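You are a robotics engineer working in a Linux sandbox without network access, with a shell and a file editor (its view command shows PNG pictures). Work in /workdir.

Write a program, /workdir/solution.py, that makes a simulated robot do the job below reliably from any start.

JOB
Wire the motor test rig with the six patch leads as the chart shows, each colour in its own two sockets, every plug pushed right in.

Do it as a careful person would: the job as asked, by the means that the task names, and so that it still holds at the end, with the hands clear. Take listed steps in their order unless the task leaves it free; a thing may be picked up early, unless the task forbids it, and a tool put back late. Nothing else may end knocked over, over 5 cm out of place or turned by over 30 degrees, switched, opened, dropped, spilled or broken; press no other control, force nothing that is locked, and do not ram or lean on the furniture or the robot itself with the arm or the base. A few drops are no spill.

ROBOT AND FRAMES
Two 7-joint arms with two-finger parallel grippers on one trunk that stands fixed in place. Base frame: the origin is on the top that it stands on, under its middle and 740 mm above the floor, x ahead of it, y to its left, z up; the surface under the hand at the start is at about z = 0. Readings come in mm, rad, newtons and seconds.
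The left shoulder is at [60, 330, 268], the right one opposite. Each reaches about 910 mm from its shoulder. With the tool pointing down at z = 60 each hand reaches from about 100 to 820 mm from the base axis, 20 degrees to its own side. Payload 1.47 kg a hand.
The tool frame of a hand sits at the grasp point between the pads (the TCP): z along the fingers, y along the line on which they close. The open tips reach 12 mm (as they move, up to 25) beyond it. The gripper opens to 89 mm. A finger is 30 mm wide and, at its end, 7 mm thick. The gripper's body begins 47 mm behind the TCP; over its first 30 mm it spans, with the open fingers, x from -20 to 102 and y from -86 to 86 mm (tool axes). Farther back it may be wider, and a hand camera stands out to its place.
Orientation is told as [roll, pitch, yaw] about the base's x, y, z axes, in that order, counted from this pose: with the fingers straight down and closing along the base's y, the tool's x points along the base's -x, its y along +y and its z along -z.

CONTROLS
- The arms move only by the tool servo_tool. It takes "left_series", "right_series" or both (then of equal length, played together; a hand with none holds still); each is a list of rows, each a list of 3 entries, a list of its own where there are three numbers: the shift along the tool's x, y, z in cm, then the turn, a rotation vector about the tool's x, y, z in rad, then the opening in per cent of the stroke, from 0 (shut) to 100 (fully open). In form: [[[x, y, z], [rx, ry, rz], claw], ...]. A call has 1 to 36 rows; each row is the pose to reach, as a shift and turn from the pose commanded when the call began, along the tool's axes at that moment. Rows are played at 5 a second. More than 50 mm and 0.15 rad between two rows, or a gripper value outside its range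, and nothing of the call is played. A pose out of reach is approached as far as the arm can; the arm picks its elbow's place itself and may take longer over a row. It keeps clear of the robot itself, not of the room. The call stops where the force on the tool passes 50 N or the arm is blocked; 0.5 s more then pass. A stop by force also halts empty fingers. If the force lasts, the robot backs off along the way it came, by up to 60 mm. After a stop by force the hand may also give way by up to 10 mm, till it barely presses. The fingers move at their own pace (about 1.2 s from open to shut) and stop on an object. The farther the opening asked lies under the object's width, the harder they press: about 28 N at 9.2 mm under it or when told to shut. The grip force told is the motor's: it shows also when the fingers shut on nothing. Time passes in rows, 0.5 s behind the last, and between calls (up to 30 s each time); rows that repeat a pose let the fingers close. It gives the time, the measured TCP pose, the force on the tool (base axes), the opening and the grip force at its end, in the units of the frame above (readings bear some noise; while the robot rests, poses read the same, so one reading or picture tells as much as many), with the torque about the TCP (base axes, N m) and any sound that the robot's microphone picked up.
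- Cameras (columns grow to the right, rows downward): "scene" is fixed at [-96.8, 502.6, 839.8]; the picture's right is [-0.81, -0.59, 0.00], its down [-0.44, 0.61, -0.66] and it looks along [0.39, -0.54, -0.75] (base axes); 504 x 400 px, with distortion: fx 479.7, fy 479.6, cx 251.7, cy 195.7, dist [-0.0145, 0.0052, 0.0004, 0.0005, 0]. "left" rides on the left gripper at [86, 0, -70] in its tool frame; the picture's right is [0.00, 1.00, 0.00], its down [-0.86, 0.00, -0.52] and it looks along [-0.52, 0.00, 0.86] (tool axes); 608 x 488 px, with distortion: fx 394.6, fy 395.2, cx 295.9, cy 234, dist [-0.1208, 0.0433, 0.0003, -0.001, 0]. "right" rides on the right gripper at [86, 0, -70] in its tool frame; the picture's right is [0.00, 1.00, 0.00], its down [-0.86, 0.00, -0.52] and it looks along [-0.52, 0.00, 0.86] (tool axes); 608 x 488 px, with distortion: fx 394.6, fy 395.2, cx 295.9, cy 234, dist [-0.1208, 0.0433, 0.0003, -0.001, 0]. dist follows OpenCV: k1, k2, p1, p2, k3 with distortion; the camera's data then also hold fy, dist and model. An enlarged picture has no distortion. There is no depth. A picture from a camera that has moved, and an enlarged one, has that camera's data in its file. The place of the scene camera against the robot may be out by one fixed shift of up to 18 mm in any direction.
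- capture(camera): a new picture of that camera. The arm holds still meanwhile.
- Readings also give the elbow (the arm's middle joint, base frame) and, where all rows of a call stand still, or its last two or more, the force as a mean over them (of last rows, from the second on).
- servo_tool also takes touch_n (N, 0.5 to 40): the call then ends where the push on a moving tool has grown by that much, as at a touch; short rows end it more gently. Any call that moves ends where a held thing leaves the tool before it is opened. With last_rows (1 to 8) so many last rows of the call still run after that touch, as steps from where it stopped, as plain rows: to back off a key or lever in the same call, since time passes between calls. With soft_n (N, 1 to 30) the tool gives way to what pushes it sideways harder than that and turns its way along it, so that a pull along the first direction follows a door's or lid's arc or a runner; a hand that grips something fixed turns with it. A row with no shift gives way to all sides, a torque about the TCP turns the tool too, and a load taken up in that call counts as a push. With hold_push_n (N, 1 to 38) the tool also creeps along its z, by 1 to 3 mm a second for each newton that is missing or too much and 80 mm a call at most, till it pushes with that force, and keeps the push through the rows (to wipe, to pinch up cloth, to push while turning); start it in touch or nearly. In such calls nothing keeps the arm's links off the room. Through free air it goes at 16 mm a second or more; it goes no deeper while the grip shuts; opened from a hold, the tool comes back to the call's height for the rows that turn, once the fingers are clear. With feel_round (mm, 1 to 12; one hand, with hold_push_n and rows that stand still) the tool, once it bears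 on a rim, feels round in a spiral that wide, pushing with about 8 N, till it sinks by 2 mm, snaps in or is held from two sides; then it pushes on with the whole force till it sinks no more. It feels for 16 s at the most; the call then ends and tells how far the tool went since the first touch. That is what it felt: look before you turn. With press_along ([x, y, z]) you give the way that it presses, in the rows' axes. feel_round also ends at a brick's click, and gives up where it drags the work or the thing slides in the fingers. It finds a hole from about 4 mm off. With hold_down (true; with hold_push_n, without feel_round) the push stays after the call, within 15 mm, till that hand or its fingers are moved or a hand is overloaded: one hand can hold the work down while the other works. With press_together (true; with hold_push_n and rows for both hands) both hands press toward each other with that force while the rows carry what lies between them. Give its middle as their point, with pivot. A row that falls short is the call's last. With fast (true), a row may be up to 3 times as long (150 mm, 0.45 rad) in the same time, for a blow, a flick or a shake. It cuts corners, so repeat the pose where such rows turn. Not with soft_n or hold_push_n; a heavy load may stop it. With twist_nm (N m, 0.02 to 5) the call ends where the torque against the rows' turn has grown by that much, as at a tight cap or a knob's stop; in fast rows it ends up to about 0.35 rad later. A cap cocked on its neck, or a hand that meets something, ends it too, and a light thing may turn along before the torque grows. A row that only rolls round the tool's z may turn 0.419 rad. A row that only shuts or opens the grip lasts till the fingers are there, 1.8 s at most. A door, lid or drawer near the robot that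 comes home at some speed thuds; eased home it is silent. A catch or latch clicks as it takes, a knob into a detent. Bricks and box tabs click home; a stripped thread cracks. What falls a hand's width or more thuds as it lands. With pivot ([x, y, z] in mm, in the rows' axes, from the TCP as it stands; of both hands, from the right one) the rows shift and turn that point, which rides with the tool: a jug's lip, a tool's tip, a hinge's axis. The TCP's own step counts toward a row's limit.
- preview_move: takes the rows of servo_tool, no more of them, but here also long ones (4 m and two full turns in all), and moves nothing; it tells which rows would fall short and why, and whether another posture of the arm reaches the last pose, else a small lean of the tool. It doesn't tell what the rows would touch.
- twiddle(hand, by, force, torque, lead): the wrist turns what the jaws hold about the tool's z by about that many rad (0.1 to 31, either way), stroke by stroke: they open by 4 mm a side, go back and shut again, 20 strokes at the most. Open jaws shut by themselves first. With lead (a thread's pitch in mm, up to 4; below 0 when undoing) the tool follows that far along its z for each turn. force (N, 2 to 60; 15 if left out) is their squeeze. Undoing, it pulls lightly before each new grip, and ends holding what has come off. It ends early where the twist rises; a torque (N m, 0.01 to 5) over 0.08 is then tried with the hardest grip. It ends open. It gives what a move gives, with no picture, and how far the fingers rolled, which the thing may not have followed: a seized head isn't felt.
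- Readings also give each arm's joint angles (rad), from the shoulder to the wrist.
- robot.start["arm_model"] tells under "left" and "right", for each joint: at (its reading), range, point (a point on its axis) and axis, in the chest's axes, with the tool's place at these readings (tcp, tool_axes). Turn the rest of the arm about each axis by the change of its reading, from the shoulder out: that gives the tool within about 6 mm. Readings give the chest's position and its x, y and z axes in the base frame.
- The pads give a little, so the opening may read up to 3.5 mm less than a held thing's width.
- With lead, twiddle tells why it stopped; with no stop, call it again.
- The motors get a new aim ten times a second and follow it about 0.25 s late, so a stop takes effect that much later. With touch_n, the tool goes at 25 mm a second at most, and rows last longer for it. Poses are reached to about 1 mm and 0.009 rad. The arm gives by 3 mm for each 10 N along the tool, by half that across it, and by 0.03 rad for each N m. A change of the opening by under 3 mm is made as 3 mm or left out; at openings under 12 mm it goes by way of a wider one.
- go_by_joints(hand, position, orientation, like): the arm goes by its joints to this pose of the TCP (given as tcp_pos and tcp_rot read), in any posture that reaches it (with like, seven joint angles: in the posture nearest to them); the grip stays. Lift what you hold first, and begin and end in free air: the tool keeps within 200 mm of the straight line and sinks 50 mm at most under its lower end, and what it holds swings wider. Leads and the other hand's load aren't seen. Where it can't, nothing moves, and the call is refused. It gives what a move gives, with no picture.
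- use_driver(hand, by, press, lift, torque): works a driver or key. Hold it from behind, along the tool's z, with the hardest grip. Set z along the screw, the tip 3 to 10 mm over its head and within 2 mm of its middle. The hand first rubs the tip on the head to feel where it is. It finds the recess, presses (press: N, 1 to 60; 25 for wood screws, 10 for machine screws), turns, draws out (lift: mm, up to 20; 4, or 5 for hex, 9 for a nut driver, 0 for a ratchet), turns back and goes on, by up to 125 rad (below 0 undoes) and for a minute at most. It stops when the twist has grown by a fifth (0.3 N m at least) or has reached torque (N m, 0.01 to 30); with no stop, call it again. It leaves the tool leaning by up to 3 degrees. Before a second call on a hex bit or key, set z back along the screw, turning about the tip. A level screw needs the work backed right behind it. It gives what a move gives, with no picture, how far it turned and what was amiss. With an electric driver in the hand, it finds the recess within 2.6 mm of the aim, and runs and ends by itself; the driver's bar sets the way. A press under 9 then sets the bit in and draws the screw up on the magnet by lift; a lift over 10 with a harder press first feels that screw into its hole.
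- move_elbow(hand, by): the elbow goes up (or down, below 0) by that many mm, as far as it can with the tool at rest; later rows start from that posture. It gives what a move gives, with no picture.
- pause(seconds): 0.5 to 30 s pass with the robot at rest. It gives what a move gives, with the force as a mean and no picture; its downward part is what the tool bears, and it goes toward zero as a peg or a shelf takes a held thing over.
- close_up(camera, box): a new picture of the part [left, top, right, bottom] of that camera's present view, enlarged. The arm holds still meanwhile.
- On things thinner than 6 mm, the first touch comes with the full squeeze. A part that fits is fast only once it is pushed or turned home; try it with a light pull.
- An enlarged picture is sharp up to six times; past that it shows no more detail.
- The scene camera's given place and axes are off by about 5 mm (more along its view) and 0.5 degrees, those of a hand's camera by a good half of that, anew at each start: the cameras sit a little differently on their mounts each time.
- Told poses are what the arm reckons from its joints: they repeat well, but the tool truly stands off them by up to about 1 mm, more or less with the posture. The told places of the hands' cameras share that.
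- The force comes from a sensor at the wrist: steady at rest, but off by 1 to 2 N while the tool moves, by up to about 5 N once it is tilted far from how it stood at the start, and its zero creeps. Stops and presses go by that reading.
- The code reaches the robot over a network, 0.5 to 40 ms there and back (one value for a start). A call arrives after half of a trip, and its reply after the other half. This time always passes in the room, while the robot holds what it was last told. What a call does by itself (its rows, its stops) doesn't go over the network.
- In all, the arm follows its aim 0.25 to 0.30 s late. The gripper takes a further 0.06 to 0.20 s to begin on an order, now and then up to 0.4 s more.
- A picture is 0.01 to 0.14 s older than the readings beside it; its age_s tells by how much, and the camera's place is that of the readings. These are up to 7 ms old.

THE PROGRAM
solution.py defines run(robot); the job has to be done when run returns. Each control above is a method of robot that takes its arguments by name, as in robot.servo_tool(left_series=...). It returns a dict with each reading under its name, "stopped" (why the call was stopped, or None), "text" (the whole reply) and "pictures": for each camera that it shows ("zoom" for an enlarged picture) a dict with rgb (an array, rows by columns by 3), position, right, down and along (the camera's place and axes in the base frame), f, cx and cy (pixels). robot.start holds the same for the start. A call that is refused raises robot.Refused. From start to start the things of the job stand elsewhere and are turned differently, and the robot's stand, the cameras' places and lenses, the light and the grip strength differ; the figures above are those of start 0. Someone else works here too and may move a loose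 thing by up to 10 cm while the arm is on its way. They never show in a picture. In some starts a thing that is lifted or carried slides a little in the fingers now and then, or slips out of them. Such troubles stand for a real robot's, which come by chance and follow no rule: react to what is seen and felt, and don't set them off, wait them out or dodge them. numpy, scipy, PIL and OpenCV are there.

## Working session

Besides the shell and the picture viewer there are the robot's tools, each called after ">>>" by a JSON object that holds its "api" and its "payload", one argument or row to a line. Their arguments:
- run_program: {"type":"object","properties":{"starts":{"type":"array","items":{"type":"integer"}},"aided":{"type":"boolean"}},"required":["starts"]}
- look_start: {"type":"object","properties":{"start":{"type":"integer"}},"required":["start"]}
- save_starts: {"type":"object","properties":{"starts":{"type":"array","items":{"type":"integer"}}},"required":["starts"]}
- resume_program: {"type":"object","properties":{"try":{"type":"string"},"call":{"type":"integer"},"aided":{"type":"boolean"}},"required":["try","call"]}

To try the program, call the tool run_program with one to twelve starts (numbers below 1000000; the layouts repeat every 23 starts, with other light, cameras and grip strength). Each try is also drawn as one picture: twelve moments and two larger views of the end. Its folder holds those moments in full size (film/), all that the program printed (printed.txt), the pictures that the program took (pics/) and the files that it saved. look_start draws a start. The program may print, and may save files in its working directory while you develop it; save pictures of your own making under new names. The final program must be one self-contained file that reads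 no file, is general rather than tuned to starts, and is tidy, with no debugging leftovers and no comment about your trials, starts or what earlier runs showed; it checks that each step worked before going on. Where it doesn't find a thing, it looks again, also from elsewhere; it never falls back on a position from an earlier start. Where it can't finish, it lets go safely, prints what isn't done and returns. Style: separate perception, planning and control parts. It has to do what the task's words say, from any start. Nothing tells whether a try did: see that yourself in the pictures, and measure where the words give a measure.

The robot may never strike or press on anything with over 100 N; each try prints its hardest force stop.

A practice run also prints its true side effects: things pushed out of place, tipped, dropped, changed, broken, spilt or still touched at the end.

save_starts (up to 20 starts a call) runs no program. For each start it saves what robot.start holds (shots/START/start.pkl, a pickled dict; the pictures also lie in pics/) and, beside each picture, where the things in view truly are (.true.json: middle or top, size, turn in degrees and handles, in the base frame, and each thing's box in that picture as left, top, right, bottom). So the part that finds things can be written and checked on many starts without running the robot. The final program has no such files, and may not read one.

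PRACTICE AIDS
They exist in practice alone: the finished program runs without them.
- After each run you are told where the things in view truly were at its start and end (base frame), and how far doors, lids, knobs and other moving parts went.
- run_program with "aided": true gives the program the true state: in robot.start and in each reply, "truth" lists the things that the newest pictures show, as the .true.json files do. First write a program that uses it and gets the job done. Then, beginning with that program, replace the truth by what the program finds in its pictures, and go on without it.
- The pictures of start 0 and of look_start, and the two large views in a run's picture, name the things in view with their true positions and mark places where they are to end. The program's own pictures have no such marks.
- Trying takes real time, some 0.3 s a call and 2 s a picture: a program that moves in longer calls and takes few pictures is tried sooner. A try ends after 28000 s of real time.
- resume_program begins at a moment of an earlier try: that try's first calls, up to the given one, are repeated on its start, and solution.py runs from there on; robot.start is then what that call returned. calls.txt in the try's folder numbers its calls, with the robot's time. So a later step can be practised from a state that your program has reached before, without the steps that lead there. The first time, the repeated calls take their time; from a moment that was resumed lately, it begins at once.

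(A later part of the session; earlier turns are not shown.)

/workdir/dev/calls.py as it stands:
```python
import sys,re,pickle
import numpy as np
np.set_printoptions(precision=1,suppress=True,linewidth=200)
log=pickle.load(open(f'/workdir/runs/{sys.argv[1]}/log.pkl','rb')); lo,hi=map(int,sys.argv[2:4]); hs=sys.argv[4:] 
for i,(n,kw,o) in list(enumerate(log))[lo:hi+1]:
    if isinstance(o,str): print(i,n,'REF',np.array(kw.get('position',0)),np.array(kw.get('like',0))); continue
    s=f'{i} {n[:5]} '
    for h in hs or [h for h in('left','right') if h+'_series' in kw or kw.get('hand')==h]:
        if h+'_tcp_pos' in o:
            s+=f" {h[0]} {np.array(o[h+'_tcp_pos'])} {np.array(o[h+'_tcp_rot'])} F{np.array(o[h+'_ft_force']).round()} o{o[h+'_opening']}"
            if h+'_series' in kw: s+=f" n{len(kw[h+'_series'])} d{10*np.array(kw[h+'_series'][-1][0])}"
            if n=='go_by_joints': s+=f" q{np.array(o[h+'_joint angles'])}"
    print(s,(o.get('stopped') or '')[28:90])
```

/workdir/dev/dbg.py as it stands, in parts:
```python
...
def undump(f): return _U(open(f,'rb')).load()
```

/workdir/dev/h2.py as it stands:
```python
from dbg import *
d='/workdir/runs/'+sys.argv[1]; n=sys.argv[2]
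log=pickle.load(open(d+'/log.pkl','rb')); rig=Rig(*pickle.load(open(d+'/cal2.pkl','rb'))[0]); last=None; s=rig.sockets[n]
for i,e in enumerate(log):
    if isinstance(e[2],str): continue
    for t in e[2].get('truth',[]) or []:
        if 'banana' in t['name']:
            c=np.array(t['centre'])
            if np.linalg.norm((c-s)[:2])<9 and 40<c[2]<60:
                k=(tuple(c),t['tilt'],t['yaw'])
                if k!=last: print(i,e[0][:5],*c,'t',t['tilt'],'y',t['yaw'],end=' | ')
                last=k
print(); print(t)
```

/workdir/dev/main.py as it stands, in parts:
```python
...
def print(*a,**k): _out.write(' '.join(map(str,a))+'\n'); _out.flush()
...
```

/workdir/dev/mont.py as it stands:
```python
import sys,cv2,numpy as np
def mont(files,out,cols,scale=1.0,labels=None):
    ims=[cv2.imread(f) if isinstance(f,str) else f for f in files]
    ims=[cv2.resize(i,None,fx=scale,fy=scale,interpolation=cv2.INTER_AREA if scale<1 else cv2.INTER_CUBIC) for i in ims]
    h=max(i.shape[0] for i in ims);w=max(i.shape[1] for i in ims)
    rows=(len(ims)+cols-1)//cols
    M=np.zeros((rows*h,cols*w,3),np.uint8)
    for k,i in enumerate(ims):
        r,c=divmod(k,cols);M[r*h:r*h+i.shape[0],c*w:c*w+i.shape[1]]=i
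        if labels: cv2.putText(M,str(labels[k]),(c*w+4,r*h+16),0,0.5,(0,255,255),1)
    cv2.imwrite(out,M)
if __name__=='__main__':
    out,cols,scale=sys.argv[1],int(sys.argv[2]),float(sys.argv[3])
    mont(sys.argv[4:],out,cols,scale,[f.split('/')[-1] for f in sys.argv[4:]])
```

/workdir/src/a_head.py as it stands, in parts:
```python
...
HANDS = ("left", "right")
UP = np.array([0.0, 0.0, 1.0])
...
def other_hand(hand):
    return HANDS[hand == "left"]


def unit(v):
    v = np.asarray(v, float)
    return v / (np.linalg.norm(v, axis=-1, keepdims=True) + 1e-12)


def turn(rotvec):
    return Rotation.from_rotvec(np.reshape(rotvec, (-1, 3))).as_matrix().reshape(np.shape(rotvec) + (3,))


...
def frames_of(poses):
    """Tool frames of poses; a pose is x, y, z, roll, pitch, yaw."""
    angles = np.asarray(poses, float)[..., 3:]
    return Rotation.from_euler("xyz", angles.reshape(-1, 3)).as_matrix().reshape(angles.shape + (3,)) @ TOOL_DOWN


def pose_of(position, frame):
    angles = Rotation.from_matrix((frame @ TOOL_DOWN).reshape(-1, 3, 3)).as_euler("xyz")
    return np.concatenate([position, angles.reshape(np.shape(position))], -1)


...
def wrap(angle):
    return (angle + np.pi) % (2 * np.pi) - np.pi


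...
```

```bash
cd /workdir; python3 dev/show.py 037_start29 | grep -n -B3 -A1 'not home' | cut -c1-330 | head -50
```

```text
24-777/1315s measure white d031 [134 288 12] t113 b37 s0.68; g-; lift white left pinch 2.9 ; sh 11
25-800/1378s hanging white [-32 -4. -157] d033 t88 b88 s0.68; catch 0.8  slant 20 [-0.9 -0. -0.3]; nearer [0.8 1.4 0.3] 1 d034 t89 b89 s0.62; sh 11
26-832/1432s hanging white [-28 -1. -138] d035 t157 b19 s0.67; catch 2.3  slant 62 [-0.4 0. -0.8]; nearer [-2.1 -0.7 -1.8] 1 d036 t157 b19 s0.60; sh 11; descent 5.3 9 1; dep 8.5; stood 11; IN white PULSE; press 1.8
27:880/1518s Setback: the white plug is not home in PULSE; inspect 1.8 [-3.3 4.0] d037 t6 b6 s0.69; dep 6.0; stood 10; IN white SPEED; press 0.2; SEATED SPEED 11
28-930/1579s standing white d038 [-77 153 55] t1 b0 s0.68; g0.02; lift white right plug 0.1 ; sh 12; inspect 1.7 [0.2 -0.1] d040 t0 b-0 s0.63; dep 6.4; stood 10; IN white PULSE; press 1.1
29:980/1642s Setback: the white plug is not home in PULSE
30-991/1653s standing white d041 [-78 154 53] t2 b-1 s0.61; g0.05; lift white right plug 0.3 ; sh 11
31-1016/1701s search white 9,150 .53 []
32-1025/1718s standing white d043 [-82 -0.3 51] t2 b1 s0.66; g0.06; lift white right plug 0.2 ; sh 12
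33-1047/1755s hanging white [-2. -31 -129] d045 t108 b5 s0.65; slow plan_catch 7; catch 1.7  slant 0 [-1. -0. -0.]; nearer [-1.5 0.5 -0.9] 1 d046 t107 b3 s0.62; sh 11; descent 1.1 16 1; dep 3.7; feel 13 [-0.25 0.72] [0.2 -0.6 1.1]; stood 13; IN white PULSE; press 2.0
34:1085/1831s Setback: the white plug is not home in PULSE; inspect 1.6 [-1.4 -0.1] d047 t2 b-2 s0.67; dep 6.1; stood 10; IN white SPEED; press 0.1; SEATED SPEED 11
35-1136/1888s standing white d048 [-78 154 54] t0 b0 s0.60; g0.02; lift white right plug 0.3 ; sh 11; inspect 1.2 [-0.0 -0.2] d050 t0 b-0 s0.54; dep 4.8; stood 10; IN white PULSE; press 1.5
36:1186/1951s Setback: the white plug is not home in PULSE
37-1197/1962s standing white d051 [-78 154 53] t2 b-2 s0.61; g0.02; lift white right plug 0.5 ; sh 11
```

```bash
cd /workdir; python3 dev/show.py 037_start29 1186 1500 | cut -c1-300; cd dev; python3 h2.py 037_start29 PULSE | head -40; cd ..; python3 dev/mont.py view/a.png 1 1 runs/037_start29/d038_standing.jpg runs/037_start29/d048_standing.jpg
```

```text
; press 1.5
1186/1951s Setback: the white plug is not home in PULSE
1197/1962s standing white d051 [-78 154 53] t2 b-2 s0.61; g0.02; lift white right plug 0.5 ; sh 11
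1222/2012s search white -103,118 .52 []
1231/2025s standing white d053 [-81 0. 51] t3 b-1 s0.66; g0.07; lift white right plug 0.4 ; sh 12
1259/2074s standing black d055 [-28 153 50] t0 b-0 s0.56; g0.; lift black right plug 0.5 ; sh 11
1276/2098s search black -26,150 .74 []
1285/2109s standing black d057 [-82 51 51] t2 b1 s0.64; g0.05; lift black right plug 0.2 ; sh 12
1307/2148s search black 109,-317 .83 0,-330 .77 | white 149,-266 .74 56,-345 .73 [white>black, black>white]
1316/2161s measure white d059 [55 -345 27] t91 b-11 s0.66; g3.02
1327/2178s measure white d060 [148 -266 7.3] t90 b-6 s0.78; g2.47; lift white right pinch 2.8 ; sh 12
1350/2234s hanging white [24 14 -115] d061 t92 b45 s0.70; catch 0.5  slant 20 [-0.9 0. -0.3]; nearer [0.9 -0.0 -0.2] 1 d062 t91 b44 s0.59; sh 11
1385/2300s hanging white [1. 9. -130] d063 t49 b-10 s0.73; catch 3.0  slant 35 [0.7 0.2 0.5]; nearer [0.1 -1.0 0.0] 2 d064 t49 b-10 s0.74; sh 12; descent 3.7 12 1; dep -1.6; feel 8.6 [0.73 0.28] [0.3 -0.9 1.4]; stood 7.6; IN white SPEED; press -0.1; SEATED SPEED 9; inspect 1.6 [-0.0 -0.0] d065 t0 b0
1474/2428s search black -2,-329 .76 95,-331 .58 []
1483/2440s measure black d066 [-1.8 -328 26] t83 b-7 s0.75; g1.45; lift black right plug 2.4 ; sh 12
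850 servo 257.0 39.0 56.0 t 2 y -2.0 | 851 servo 257.0 38.0 56.0 t 2 y -2.0 | 852 servo 257.0 39.0 55.0 t 2 y -2.0 | 853 servo 256.0 39.0 53.0 t 2 y -2.0 | 854 servo 256.0 38.0 52.0 t 2 y -2.0 | 855 servo 256.0 39.0 52.0 t 2 y -2.0 | 856 servo 256.0 39.0 53.0 t 1 y -2.0 | 858 servo 255.0 39.0 53.0 t 3 y -1.0 | 859 servo 255.0 39.0 53.0 t 3 y 0.0 | 865 servo 255.0 39.0 53.0 t 2 y 0.0 | 866 servo 256.0 38.0 53.0 t 2 y 0.0 | 867 servo 256.0 38.0 52.0 t 2 y 0.0 | 868 servo 256.0 38.0 51.0 t 2 y 0.0 | 869 servo 256.0 39.0 50.0 t 1 y 0.0 | 870 servo 256.0 39.0 48.0 t 1 y 0.0 | 876 servo 256.0 39.0 48.0 t 2 y 0.0 | 878 servo 256.0 39.0 48.0 t 2 y -2.0 | 880 servo 256.0 39.0 48.0 t 1 y -3.0 | 886 servo 256.0 39.0 48.0 t 0 y -2.0 | 892 servo 248.0 39.0 50.0 t 1 y 179.0 | 948 servo 249.0 37.0 55.0 t 0 y -151.0 | 950 servo 249.0 37.0 54.0 t 0 y -151.0 | 951 servo 249.0 37.0 52.0 t 0 y -151.0 | 952 servo 249.0 37.0 52.0 t 1 y -151.0 | 953 servo 249.0 37.0 51.0 t 1 y -151.0 | 954 servo 249.0 37.0 51.0 t 0 y -151.0 | 955 servo 249.0 37.0 51.0 t 1 y -151.0 | 956 servo 249.0 37.0 51.0 t 1 y -152.0 | 957 servo 249.0 37.0 51.0 t 0 y -151.0 | 959 servo 248.0 37.0 51.0 t 0 y -152.0 | 964 servo 249.0 37.0 51.0 t 0 y -152.0 | 965 servo 248.0 37.0 51.0 t 0 y -152.0 | 966 servo 249.0 37.0 51.0 t 1 y -152.0 | 967 servo 249.0 38.0 51.0 t 2 y -152.0 | 968 servo 249.0 38.0 50.0 t 2 y -152.0 | 969 servo 248.0 37.0 48.0 t 1 y -152.0 | 971 servo 248.0 38.0 48.0 t 2 y -152.0 | 974 servo 248.0 37.0 47.0 t 1 y -152.0 | 976 servo 248.0 38.0 47.0 t 2 y -152.0 | 977 servo 248.0 37.0 48.0 t 2 y -151.0 | 978 servo 248.0 37.0 48.0 t 1 y -150.0 | 979 servo 248.0 37.0 48.0 t 1 y -151.0 | 1066 servo 252.0 35.0 51.0 t 1 y -91.0 | 1077 servo 252.0 35.0 51.0 t 0 y -91.0 | 1078 servo 252.0 35.0 51.0 t 1 y -91.0 | 1079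 servo 252.0 35.0 51.0 t 2 y -91.0 | 1081 servo 252.0 35.0 50.0 t 1 y -91.0 | 1082 servo 252.0 35.0 48.0 t 1 y -91.0 | 1083 servo 252.0 35.0 47.0 t 1 y -91.0 | 1084 servo 252.0 35.0 48.0 t 1 y -90.0 | 1085 servo 252.0 35.0 49.0 t 1 y -91.0 | 1086 servo 252.0 35.0 49.0 t 1 y -92.0 | 1143 servo 252.0 35.0 49.0 t 0 y -93.0 | 1154 servo 248.0 40.0 57.0 t 0 y 165.0 | 1157 servo 248.0 40.0 56.0 t 0 y 165.0 | 1158 servo 248.0 40.0 54.0 t 0 y 165.0 | 1159 servo 248.0 40.0 53.0 t 0 y 165.0 | 1160 servo 248.0 40.0 52.0 t 0 y 165.0 | 1162 servo 248.0 40.0 51.0 t 0 y 165.0 | 1166 servo 248.0 40.0 51.0 t 1 y 166.0 | 1171 servo 248.0 40.0 51.0 t 0 y 166.0 | 1172 servo 248.0 40.0 51.0 t 1 y 166.0 | 1173 servo 248.0 40.0 51.0 t 2 y 166.0 | 1174 servo 248.0 40.0 51.0 t 1 y 166.0 | 1175 servo 248.0 40.0 48.0 t 1 y 166.0 | 1177 servo 248.0 40.0 48.0 t 2 y 166.0 | 1178 servo 248.0 40.0 48.0 t 1 y 166.0 | 1180 servo 248.0 40.0 48.0 t 2 y 166.0 | 1181 servo 248.0 40.0 47.0 t 1 y 166.0 | 1184 servo 248.0 39.0 48.0 t 2 y 167.0 | 1185 servo 248.0 40.0 48.0 t 1 y 169.0 | 1186 servo 248.0 40.0 48.0 t 1 y 170.0 | 1203 servo 248.0 40.0 49.0 t 1 y 171.0 | 1444 servo 248.0 39.0 51.0 t 0 y 179.0 | 1447 servo 248.0 39.0 51.0 t 1 y 179.0 | 1450 servo 248.0 39.0 52.0 t 1 y 179.0 | 1451 servo 248.0 39.0 52.0 t 0 y 179.0 | 1454 servo 248.0 39.0 52.0 t 0 y -176.0 | 1459 servo 248.0 38.0 52.0 t 1 y -175.0 | 1460 servo 248.0 38.0 52.0 t 2 y -175.0 | 1462 servo 248.0 38.0 51.0 t 2 y -175.0 | 1463 servo 248.0 38.0 50.0 t 2 y -175.0 | 1464 servo 248.0 39.0 46.0 t 0 y -175.0 | 1465 servo 248.0 39.0 46.0 t 1 y -175.0 | 1466 servo 248.0 39.0 46.0 t 0 y -175.0 | 1467 servo 248.0 38.0 46.0 t 1 y -175.0 | 1469 servo 248.0 39.0 46.0 t 0 y -175.0 | 1566 servo 248.0 39.0 46.0 t 0 y -174.0 | 
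{'name': 'green patch lead', 'centre': [282.0, -227.0, 47.0], 'corners': [[308.0, -254.0, 51.0], [256.0, -181.0, 51.0], [256.0, -181.0, 51.0], [268.0, -253.0, 46.0]], 'top_z': 51.0}
```

View /workdir/view/a.png

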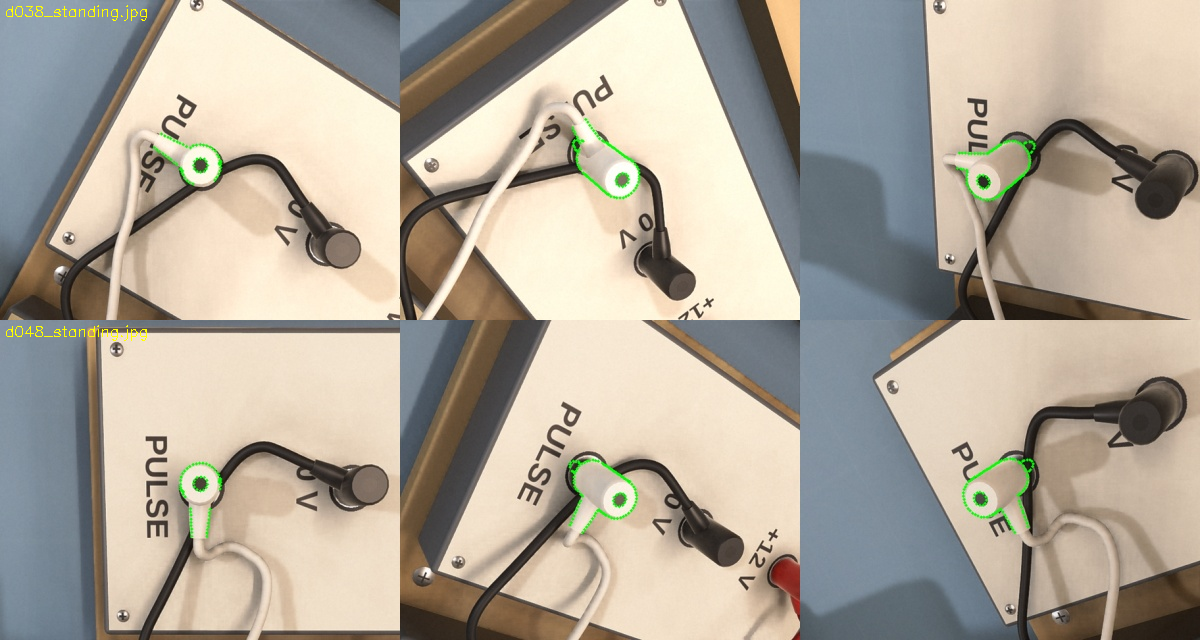

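```bash
cd /workdir; grep -n -E '^\[(91[0-9]|94[4-9]|97[5-9]) ' runs/037_start46/dbg.txt | cut -c1-220; python3 dev/calls.py 037_start46 911 917 left | cut -c1-250; ls runs/037_start46/d04*; python3 dev/mont.py view/a.png 1 1 runs/037_start46/d039_measure.jpg runs/037_start46/d038_measure.jpg runs/037_start46/d040_drift.jpg
```

```text
153:[911 1494s] measure black d039 at [ 21.6 349.3  25.3] tilt 87 boot 48 score 0.68
154:[911 1494s] grasps [] 48 
155:[911 1494s] lift black left pinch 3.6 [330.43 334.29  44.71   0.     0.    -3.12] 
156:[916 1509s] drift [ 0.01 -0.01 -0.14] d040 at [ 21.6 349.3  26.3] tilt 87 boot 48 score 0.67
161:[944 1544s] measure black d042 at [-113.5  278.3   27.4] tilt 74 boot -10 score 0.71
162:[944 1544s] grasps [] 0 
163:[944 1544s] lift black left pinch 3.4 [328.55 325.99  44.71   0.     0.     3.01] 
164:[947 1559s] drift [-0.55 -0.03 -0.1 ] d043 at [ 16.9 338.1  27.1] tilt 81 boot 45 score 0.67
170:[975 1594s] measure black d045 at [ 12.2 330.1  25.7] tilt 82 boot 47 score 0.67
171:[975 1594s] grasps [] 48 
172:[975 1594s] lift black left pinch 3.6 [321.78 320.71  44.71   0.     0.     2.89] 
173:[979 1609s] drift [-0.05 -0.07 -0.2 ] d046 at [ 12.2 330.   26.9] tilt 82 boot 47 score 0.68
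911 close  
912 go_by  l [333.1 337.9 175.3] [-0. -0. -3.] F[ 0. -1. -1.] o0.0 q[ 0.1 -0.6 -0.1  2.8 -0.1  1.   0.2] 
913 go_by  l [330.7 334.8 174.6] [ 0.   0.  -3.1] F[ 1. -1. -1.] o0.0 q[ 0.1 -0.7 -0.1  2.8 -0.1  1.   0.1] 
914 servo  l [330.6 334.8 174.5] [ 0.   0.  -3.1] F[ 0. -1. -1.] o17.9 n1 d[0. 0. 0.] 
915 servo  l [330.5 334.3  84.8] [ 0.   0.  -3.1] F[ 1. -1. -1.] o17.9 n5 d[-0.1  0.6 89.7] 
916 close  
917 servo  l [330.  334.   56.7] [-0.   0.  -3.1] F[ 0. -2.  1.] o17.9 n8 d[ 0.1  0.3 35.2] : the force on the tool changed by as much as was asked; the c
runs/037_start46/d040_drift.jpg
runs/037_start46/d041_measure.jpg
runs/037_start46/d042_measure.jpg
runs/037_start46/d043_drift.jpg
runs/037_start46/d044_measure.jpg
runs/037_start46/d045_measure.jpg
runs/037_start46/d046_drift.jpg
runs/037_start46/d047_measure.jpg
runs/037_start46/d048_measure.jpg
runs/037_start46/d049_measure.jpg
```

View /workdir/view/a.png

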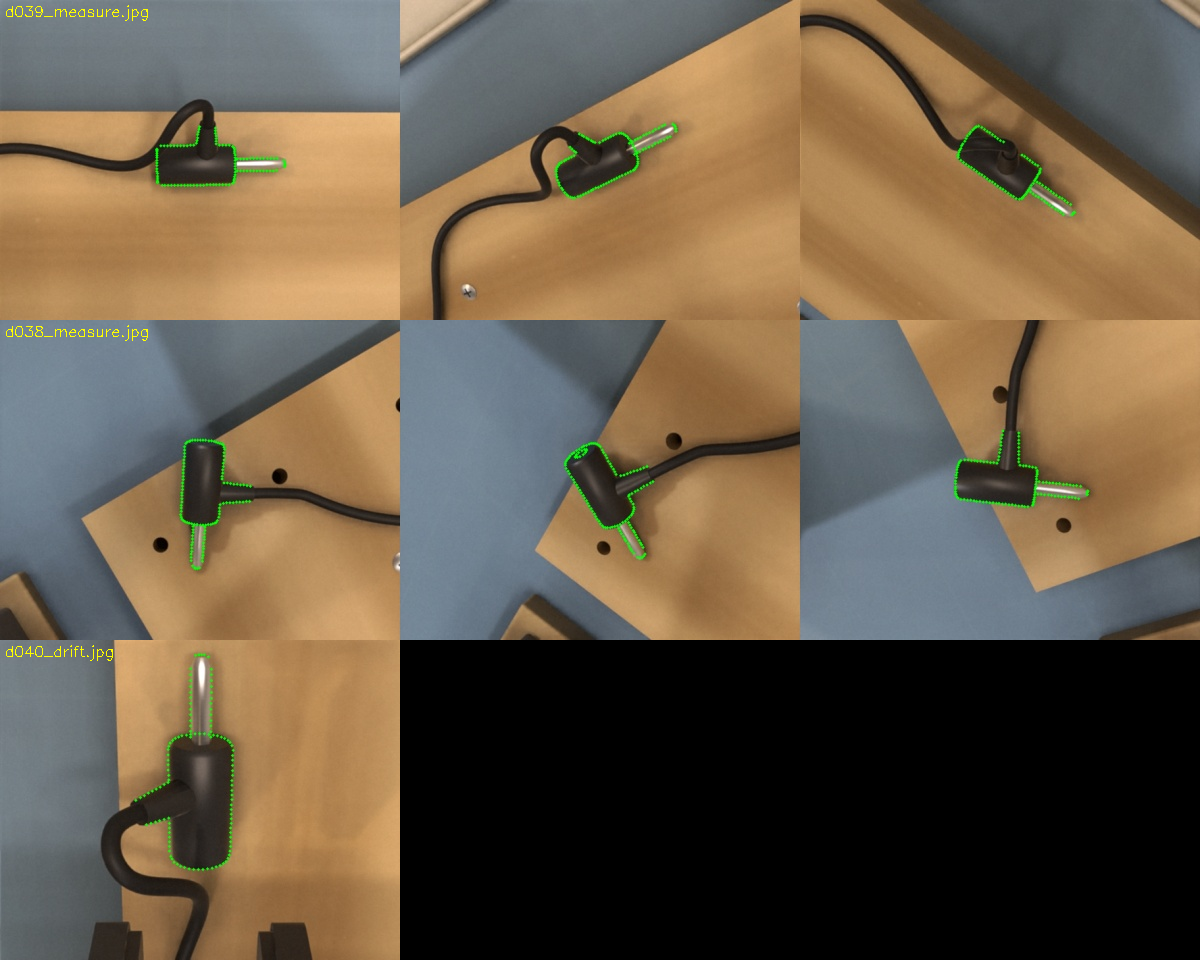

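```bash
cd /workdir/dev; cat > fc.py <<'EOF'
from dbg import *
rows=[]
for d in sorted(glob.glob('/workdir/runs/%s_start*'%sys.argv[1])):
    log=pickle.load(open(d+'/log.pkl','rb')); F={h:np.zeros(3) for h in HANDS}; O={h:88 for h in HANDS}
    for i,(n,kw,o) in enumerate(log):
        if isinstance(o,str): continue
        for h in HANDS:
            if h+'_ft_force' not in o: continue
            f=np.array(o[h+'_ft_force'])
            s=kw.get(h+'_series')
            if s and len(s)>2 and s[0][2]==0 and O[h]>0.9 and O[h]<14 and not set(kw)-{'left_series','right_series'}:
                rows.append((np.linalg.norm(f),np.linalg.norm(f-F[h]),d[-7:],i,h,len(kw),round(o[h+'_tcp_pos'][2])))
            F[h]=f; O[h]=o[h+'_opening']
a=np.array([r[:2] for r in rows]); print(len(a)); b=[0,1,2,3,4,5,6,7,8,10,12,15,20,99]
print(b); print(np.histogram(a[:,0],b)[0]); print(np.histogram(a[:,1],b)[0])
for r in rows:
    if r[0]>5.5: print('%.1f %.1f'%r[:2],*r[2:],end=' | ')
EOF
python3 fc.py 037
```

```text
2135
[0, 1, 2, 3, 4, 5, 6, 7, 8, 10, 12, 15, 20, 99]
[1187  662  156   44   23    7    4    7    9   12   11    8    5]
[1837  169   48   16   15    3    5    8    9   18    3    3    1]
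5.7 3.8 start29 151 right 1 420 | 6.4 6.6 start36 221 left 1 121 | 8.9 2.8 start36 222 left 1 132 | 22.7 14.9 start36 227 left 1 116 | 13.9 9.9 start36 228 left 1 133 | 9.5 4.8 start36 229 left 1 141 | 7.6 2.8 start36 230 left 1 124 | 10.4 3.0 start36 231 left 1 135 | 21.8 12.4 start36 236 left 1 117 | 12.0 10.4 start36 237 left 1 134 | 7.2 5.3 start36 238 left 1 142 | 7.9 2.7 start36 240 left 1 134 | 19.7 12.5 start36 245 left 1 117 | 9.3 11.2 start36 246 left 1 134 | 6.3 3.3 start36 247 left 1 142 | 6.8 2.7 start36 249 left 1 135 | 11.0 10.0 start39 472 right 1 109 | 11.7 10.7 start39 482 right 1 110 | 12.2 11.3 start39 492 right 1 109 | 11.0 10.1 start39 503 right 1 108 | 12.4 11.6 start39 513 right 1 108 | 10.1 9.4 start39 524 right 1 108 | 9.3 8.6 start39 534 right 1 109 | 7.6 4.9 start40 317 right 1 89 | 10.7 6.4 start44 127 left 2 155 | 20.7 16.5 start44 127 right 2 152 | 12.4 12.0 start44 163 left 2 247 | 12.3 12.0 start44 163 right 2 267 | 8.3 4.2 start44 164 left 2 247 | 8.2 4.5 start44 164 right 2 282 | 16.6 8.3 start44 165 left 2 223 | 16.8 9.2 start44 165 right 2 233 | 26.1 9.7 start44 166 left 2 190 | 26.3 10.0 start44 166 right 2 181 | 16.1 10.1 start44 167 left 2 192 | 15.1 11.5 start44 167 right 2 201 | 11.5 4.7 start44 168 left 2 192 | 10.2 5.2 start44 168 right 2 214 | 13.7 2.3 start44 169 left 2 179 | 12.6 3.3 start44 169 right 2 177 | 15.6 1.9 start44 170 left 2 160 | 15.1 2.5 start44 170 right 2 147 | 14.9 0.7 start44 171 left 2 137 | 14.7 1.0 start44 171 right 2 126 | 19.1 6.5 start44 173 left 1 91 | 13.0 8.3 start44 179 left 1 90 | 10.9 2.1 start44 180 left 2 89 | 11.2 2.2 start44 180 right 2 129 | 8.1 4.2 start44 181 left 2 96 | 8.5 3.7 start44 181 right 2 105 | 6.5 1.6 start44 182 left 2 110 | 7.1 1.6 start44 182 right 2 108 | 10.3 7.1 start44 189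 left 1 90 | 10.3 7.6 start44 196 left 1 90 | 7.4 7.6 start44 810 right 1 97 | 8.2 4.5 start45 471 right 1 92 | 7.0 6.5 start46 1178 left 1 297 | 
```

```bash
cd /workdir/dev; cat > wd.py <<'EOF'
from dbg import *
import re
def wind(route,held,far,slip):
    axis = unit(held.pin + UP); side = unit(np.cross(axis, held.boot))
    ways = unit(np.einsum("...j,...jk->...k", far - route[..., :3], frames_of(route)) - held.boot_end)
    angles, off = np.arctan2(ways @ side, ways @ np.cross(side, axis)), ways @ axis > slip
    for s in range(1, len(angles)):
        angles[s] = angles[s] if off[s] else angles[s-1] + wrap(angles[s] - angles[s-1])
    return np.degrees(np.abs(angles).max()),(ways@axis).max()
for d in sorted(glob.glob('/workdir/runs/%s_start*'%sys.argv[1])):
    log=pickle.load(open(d+'/log.pkl','rb')); L=open(d+'/dbg.txt').read().split('\n'); out=''
    ev=[(int(m[1]),m[2]) for m in (re.match(r'\[(\d+) \d+s\] (\w+)',l) for l in L) if m]
    for f in sorted(glob.glob(d+'/plan_descent*.pkl')):
        i=int(f[-8:-4]); room,poses,helds,errand,first=undump(f); h=other_hand(first)
        after=[e for e in ev if e[0]>i]
        k=next((n for n,e in enumerate(after) if e[1]=='IN'),None)
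        if k is None or any(e[1] in('hanging','descent') for e in after[:k]): continue
        j0=after[k][0]; j1=next((e[0] for e in after[k+1:] if e[1] in('depth','hanging','search','standing')),None)
        if j1 is None: continue
        P=None; route=[]; fm=0
        for j in range(i,j1):
            n,kw,o=log[j]
            if isinstance(o,str) or h+'_tcp_pos' not in o: continue
            if j>j0 and h+'_series' in kw and len(route)<150:
                R=frames_of(P)
                for s,t,c in kw[h+'_series']: route.append(pose_of(P[:3]+R@np.array(s)*10,R@turn(np.array(t))))
                fm=max(fm,np.linalg.norm(o[h+'_ft_force']))
            P=np.r_[o[h+'_tcp_pos'],o[h+'_tcp_rot']]
        if not route: continue
        route=np.array(route); far=errand.sockets[first]+8*UP
        out+=' | %d: %d/%d/%d c%.2f F%.0f'%(i,*[wind(route,helds[h],far,s)[0] for s in (0.45,0.85,1)],wind(route,helds[h],far,1)[1],fm)
    print(d[-2:],out)
EOF
python3 wd.py 037
```

```text
25  | 172: 114/114/114 c1.00 F1 | 338: 68/68/68 c0.92 F1 | 459: 78/78/78 c0.99 F3 | 581: 70/70/70 c0.94 F1 | 716: 114/114/114 c0.96 F1 | 900: 111/111/111 c0.93 F1
29  | 159: 179/179/357 c1.00 F4 | 287: 63/63/63 c0.99 F1 | 416: 105/105/105 c1.00 F1 | 539: 103/103/103 c0.97 F1 | 682: 119/119/119 c0.89 F1 | 843: 78/78/78 c0.93 F2 | 1058: 54/54/54 c0.99 F1 | 1396: 93/93/93 c0.91 F1 | 1517: 75/75/75 c0.96 F1
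30  | 176: 69/69/69 c0.99 F1 | 324: 82/82/82 c0.85 F1 | 446: 71/71/71 c0.97 F1 | 606: 84/84/84 c0.93 F1 | 731: 97/97/303 c1.00 F1 | 859: 97/97/97 c0.94 F2
31  | 297: 86/86/86 c0.99 F1 | 455: 30/30/30 c0.95 F1 | 576: 104/104/104 c0.85 F1 | 769: 178/276/276 c0.99 F1 | 900: 101/101/101 c0.99 F1 | 1031: 123/123/123 c0.93 F1
35  | 118: 52/52/52 c0.99 F1 | 283: 53/53/53 c0.92 F1 | 442: 74/74/74 c0.86 F2 | 572: 67/67/67 c0.96 F1 | 692: 174/174/291 c0.99 F0 | 818: 81/81/81 c0.91 F1
36  | 183: 179/294/294 c0.99 F23 | 343: 113/113/113 c0.96 F1 | 467: 93/93/93 c1.00 F1 | 590: 66/66/66 c0.94 F3 | 753: 67/67/67 c0.99 F1 | 881: 25/25/25 c1.00 F1 | 1072: 115/115/115 c0.95 F1
39  | 130: 100/100/100 c1.00 F2 | 261: 113/113/113 c0.94 F1 | 425: 71/71/71 c0.96 F12 | 605: 96/96/96 c0.97 F1 | 798: 97/97/97 c0.92 F2 | 910: 85/85/85 c0.95 F2 | 1042: 105/105/105 c0.95 F2 | 1166: 71/71/71 c0.91 F5
40  | 145: 78/78/78 c0.94 F3 | 355: 34/34/34 c0.99 F2 | 537: 61/61/61 c0.85 F1 | 709: 51/51/51 c0.85 F2 | 838: 70/70/70 c0.93 F4 | 962: 58/58/58 c0.96 F3
42  | 126: 84/84/84 c1.00 F1 | 246: 81/81/81 c0.92 F2 | 411: 50/50/50 c0.93 F2 | 534: 62/62/62 c1.00 F1 | 657: 178/285/285 c0.81 F4 | 830: 179/275/275 c0.83 F1
44  | 407: 71/71/71 c0.95 F1 | 551: 102/102/102 c0.89 F1 | 677: 78/78/78 c0.98 F2 | 818: 177/275/275 c0.84 F2 | 1121: 91/91/91 c0.95 F2 | 1313: 69/69/69 c0.99 F2
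45  | 131: 99/99/99 c0.91 F2 | 295: 134/134/134 c0.98 F1 | 465: 125/125/125 c0.90 F1 | 518: 61/61/61 c0.88 F1 | 641: 176/283/283 c0.77 F2 | 854: 117/117/117 c0.91 F1 | 983: 111/111/111 c1.00 F2
46  | 122: 104/104/104 c0.89 F2 | 247: 74/74/74 c0.96 F2 | 360: 60/60/60 c0.86 F1 | 482: 74/74/74 c0.89 F1 | 766: 147/147/147 c1.00 F2 | 818: 68/68/68 c0.98 F2 | 1249: 178/264/264 c1.00 F1
```

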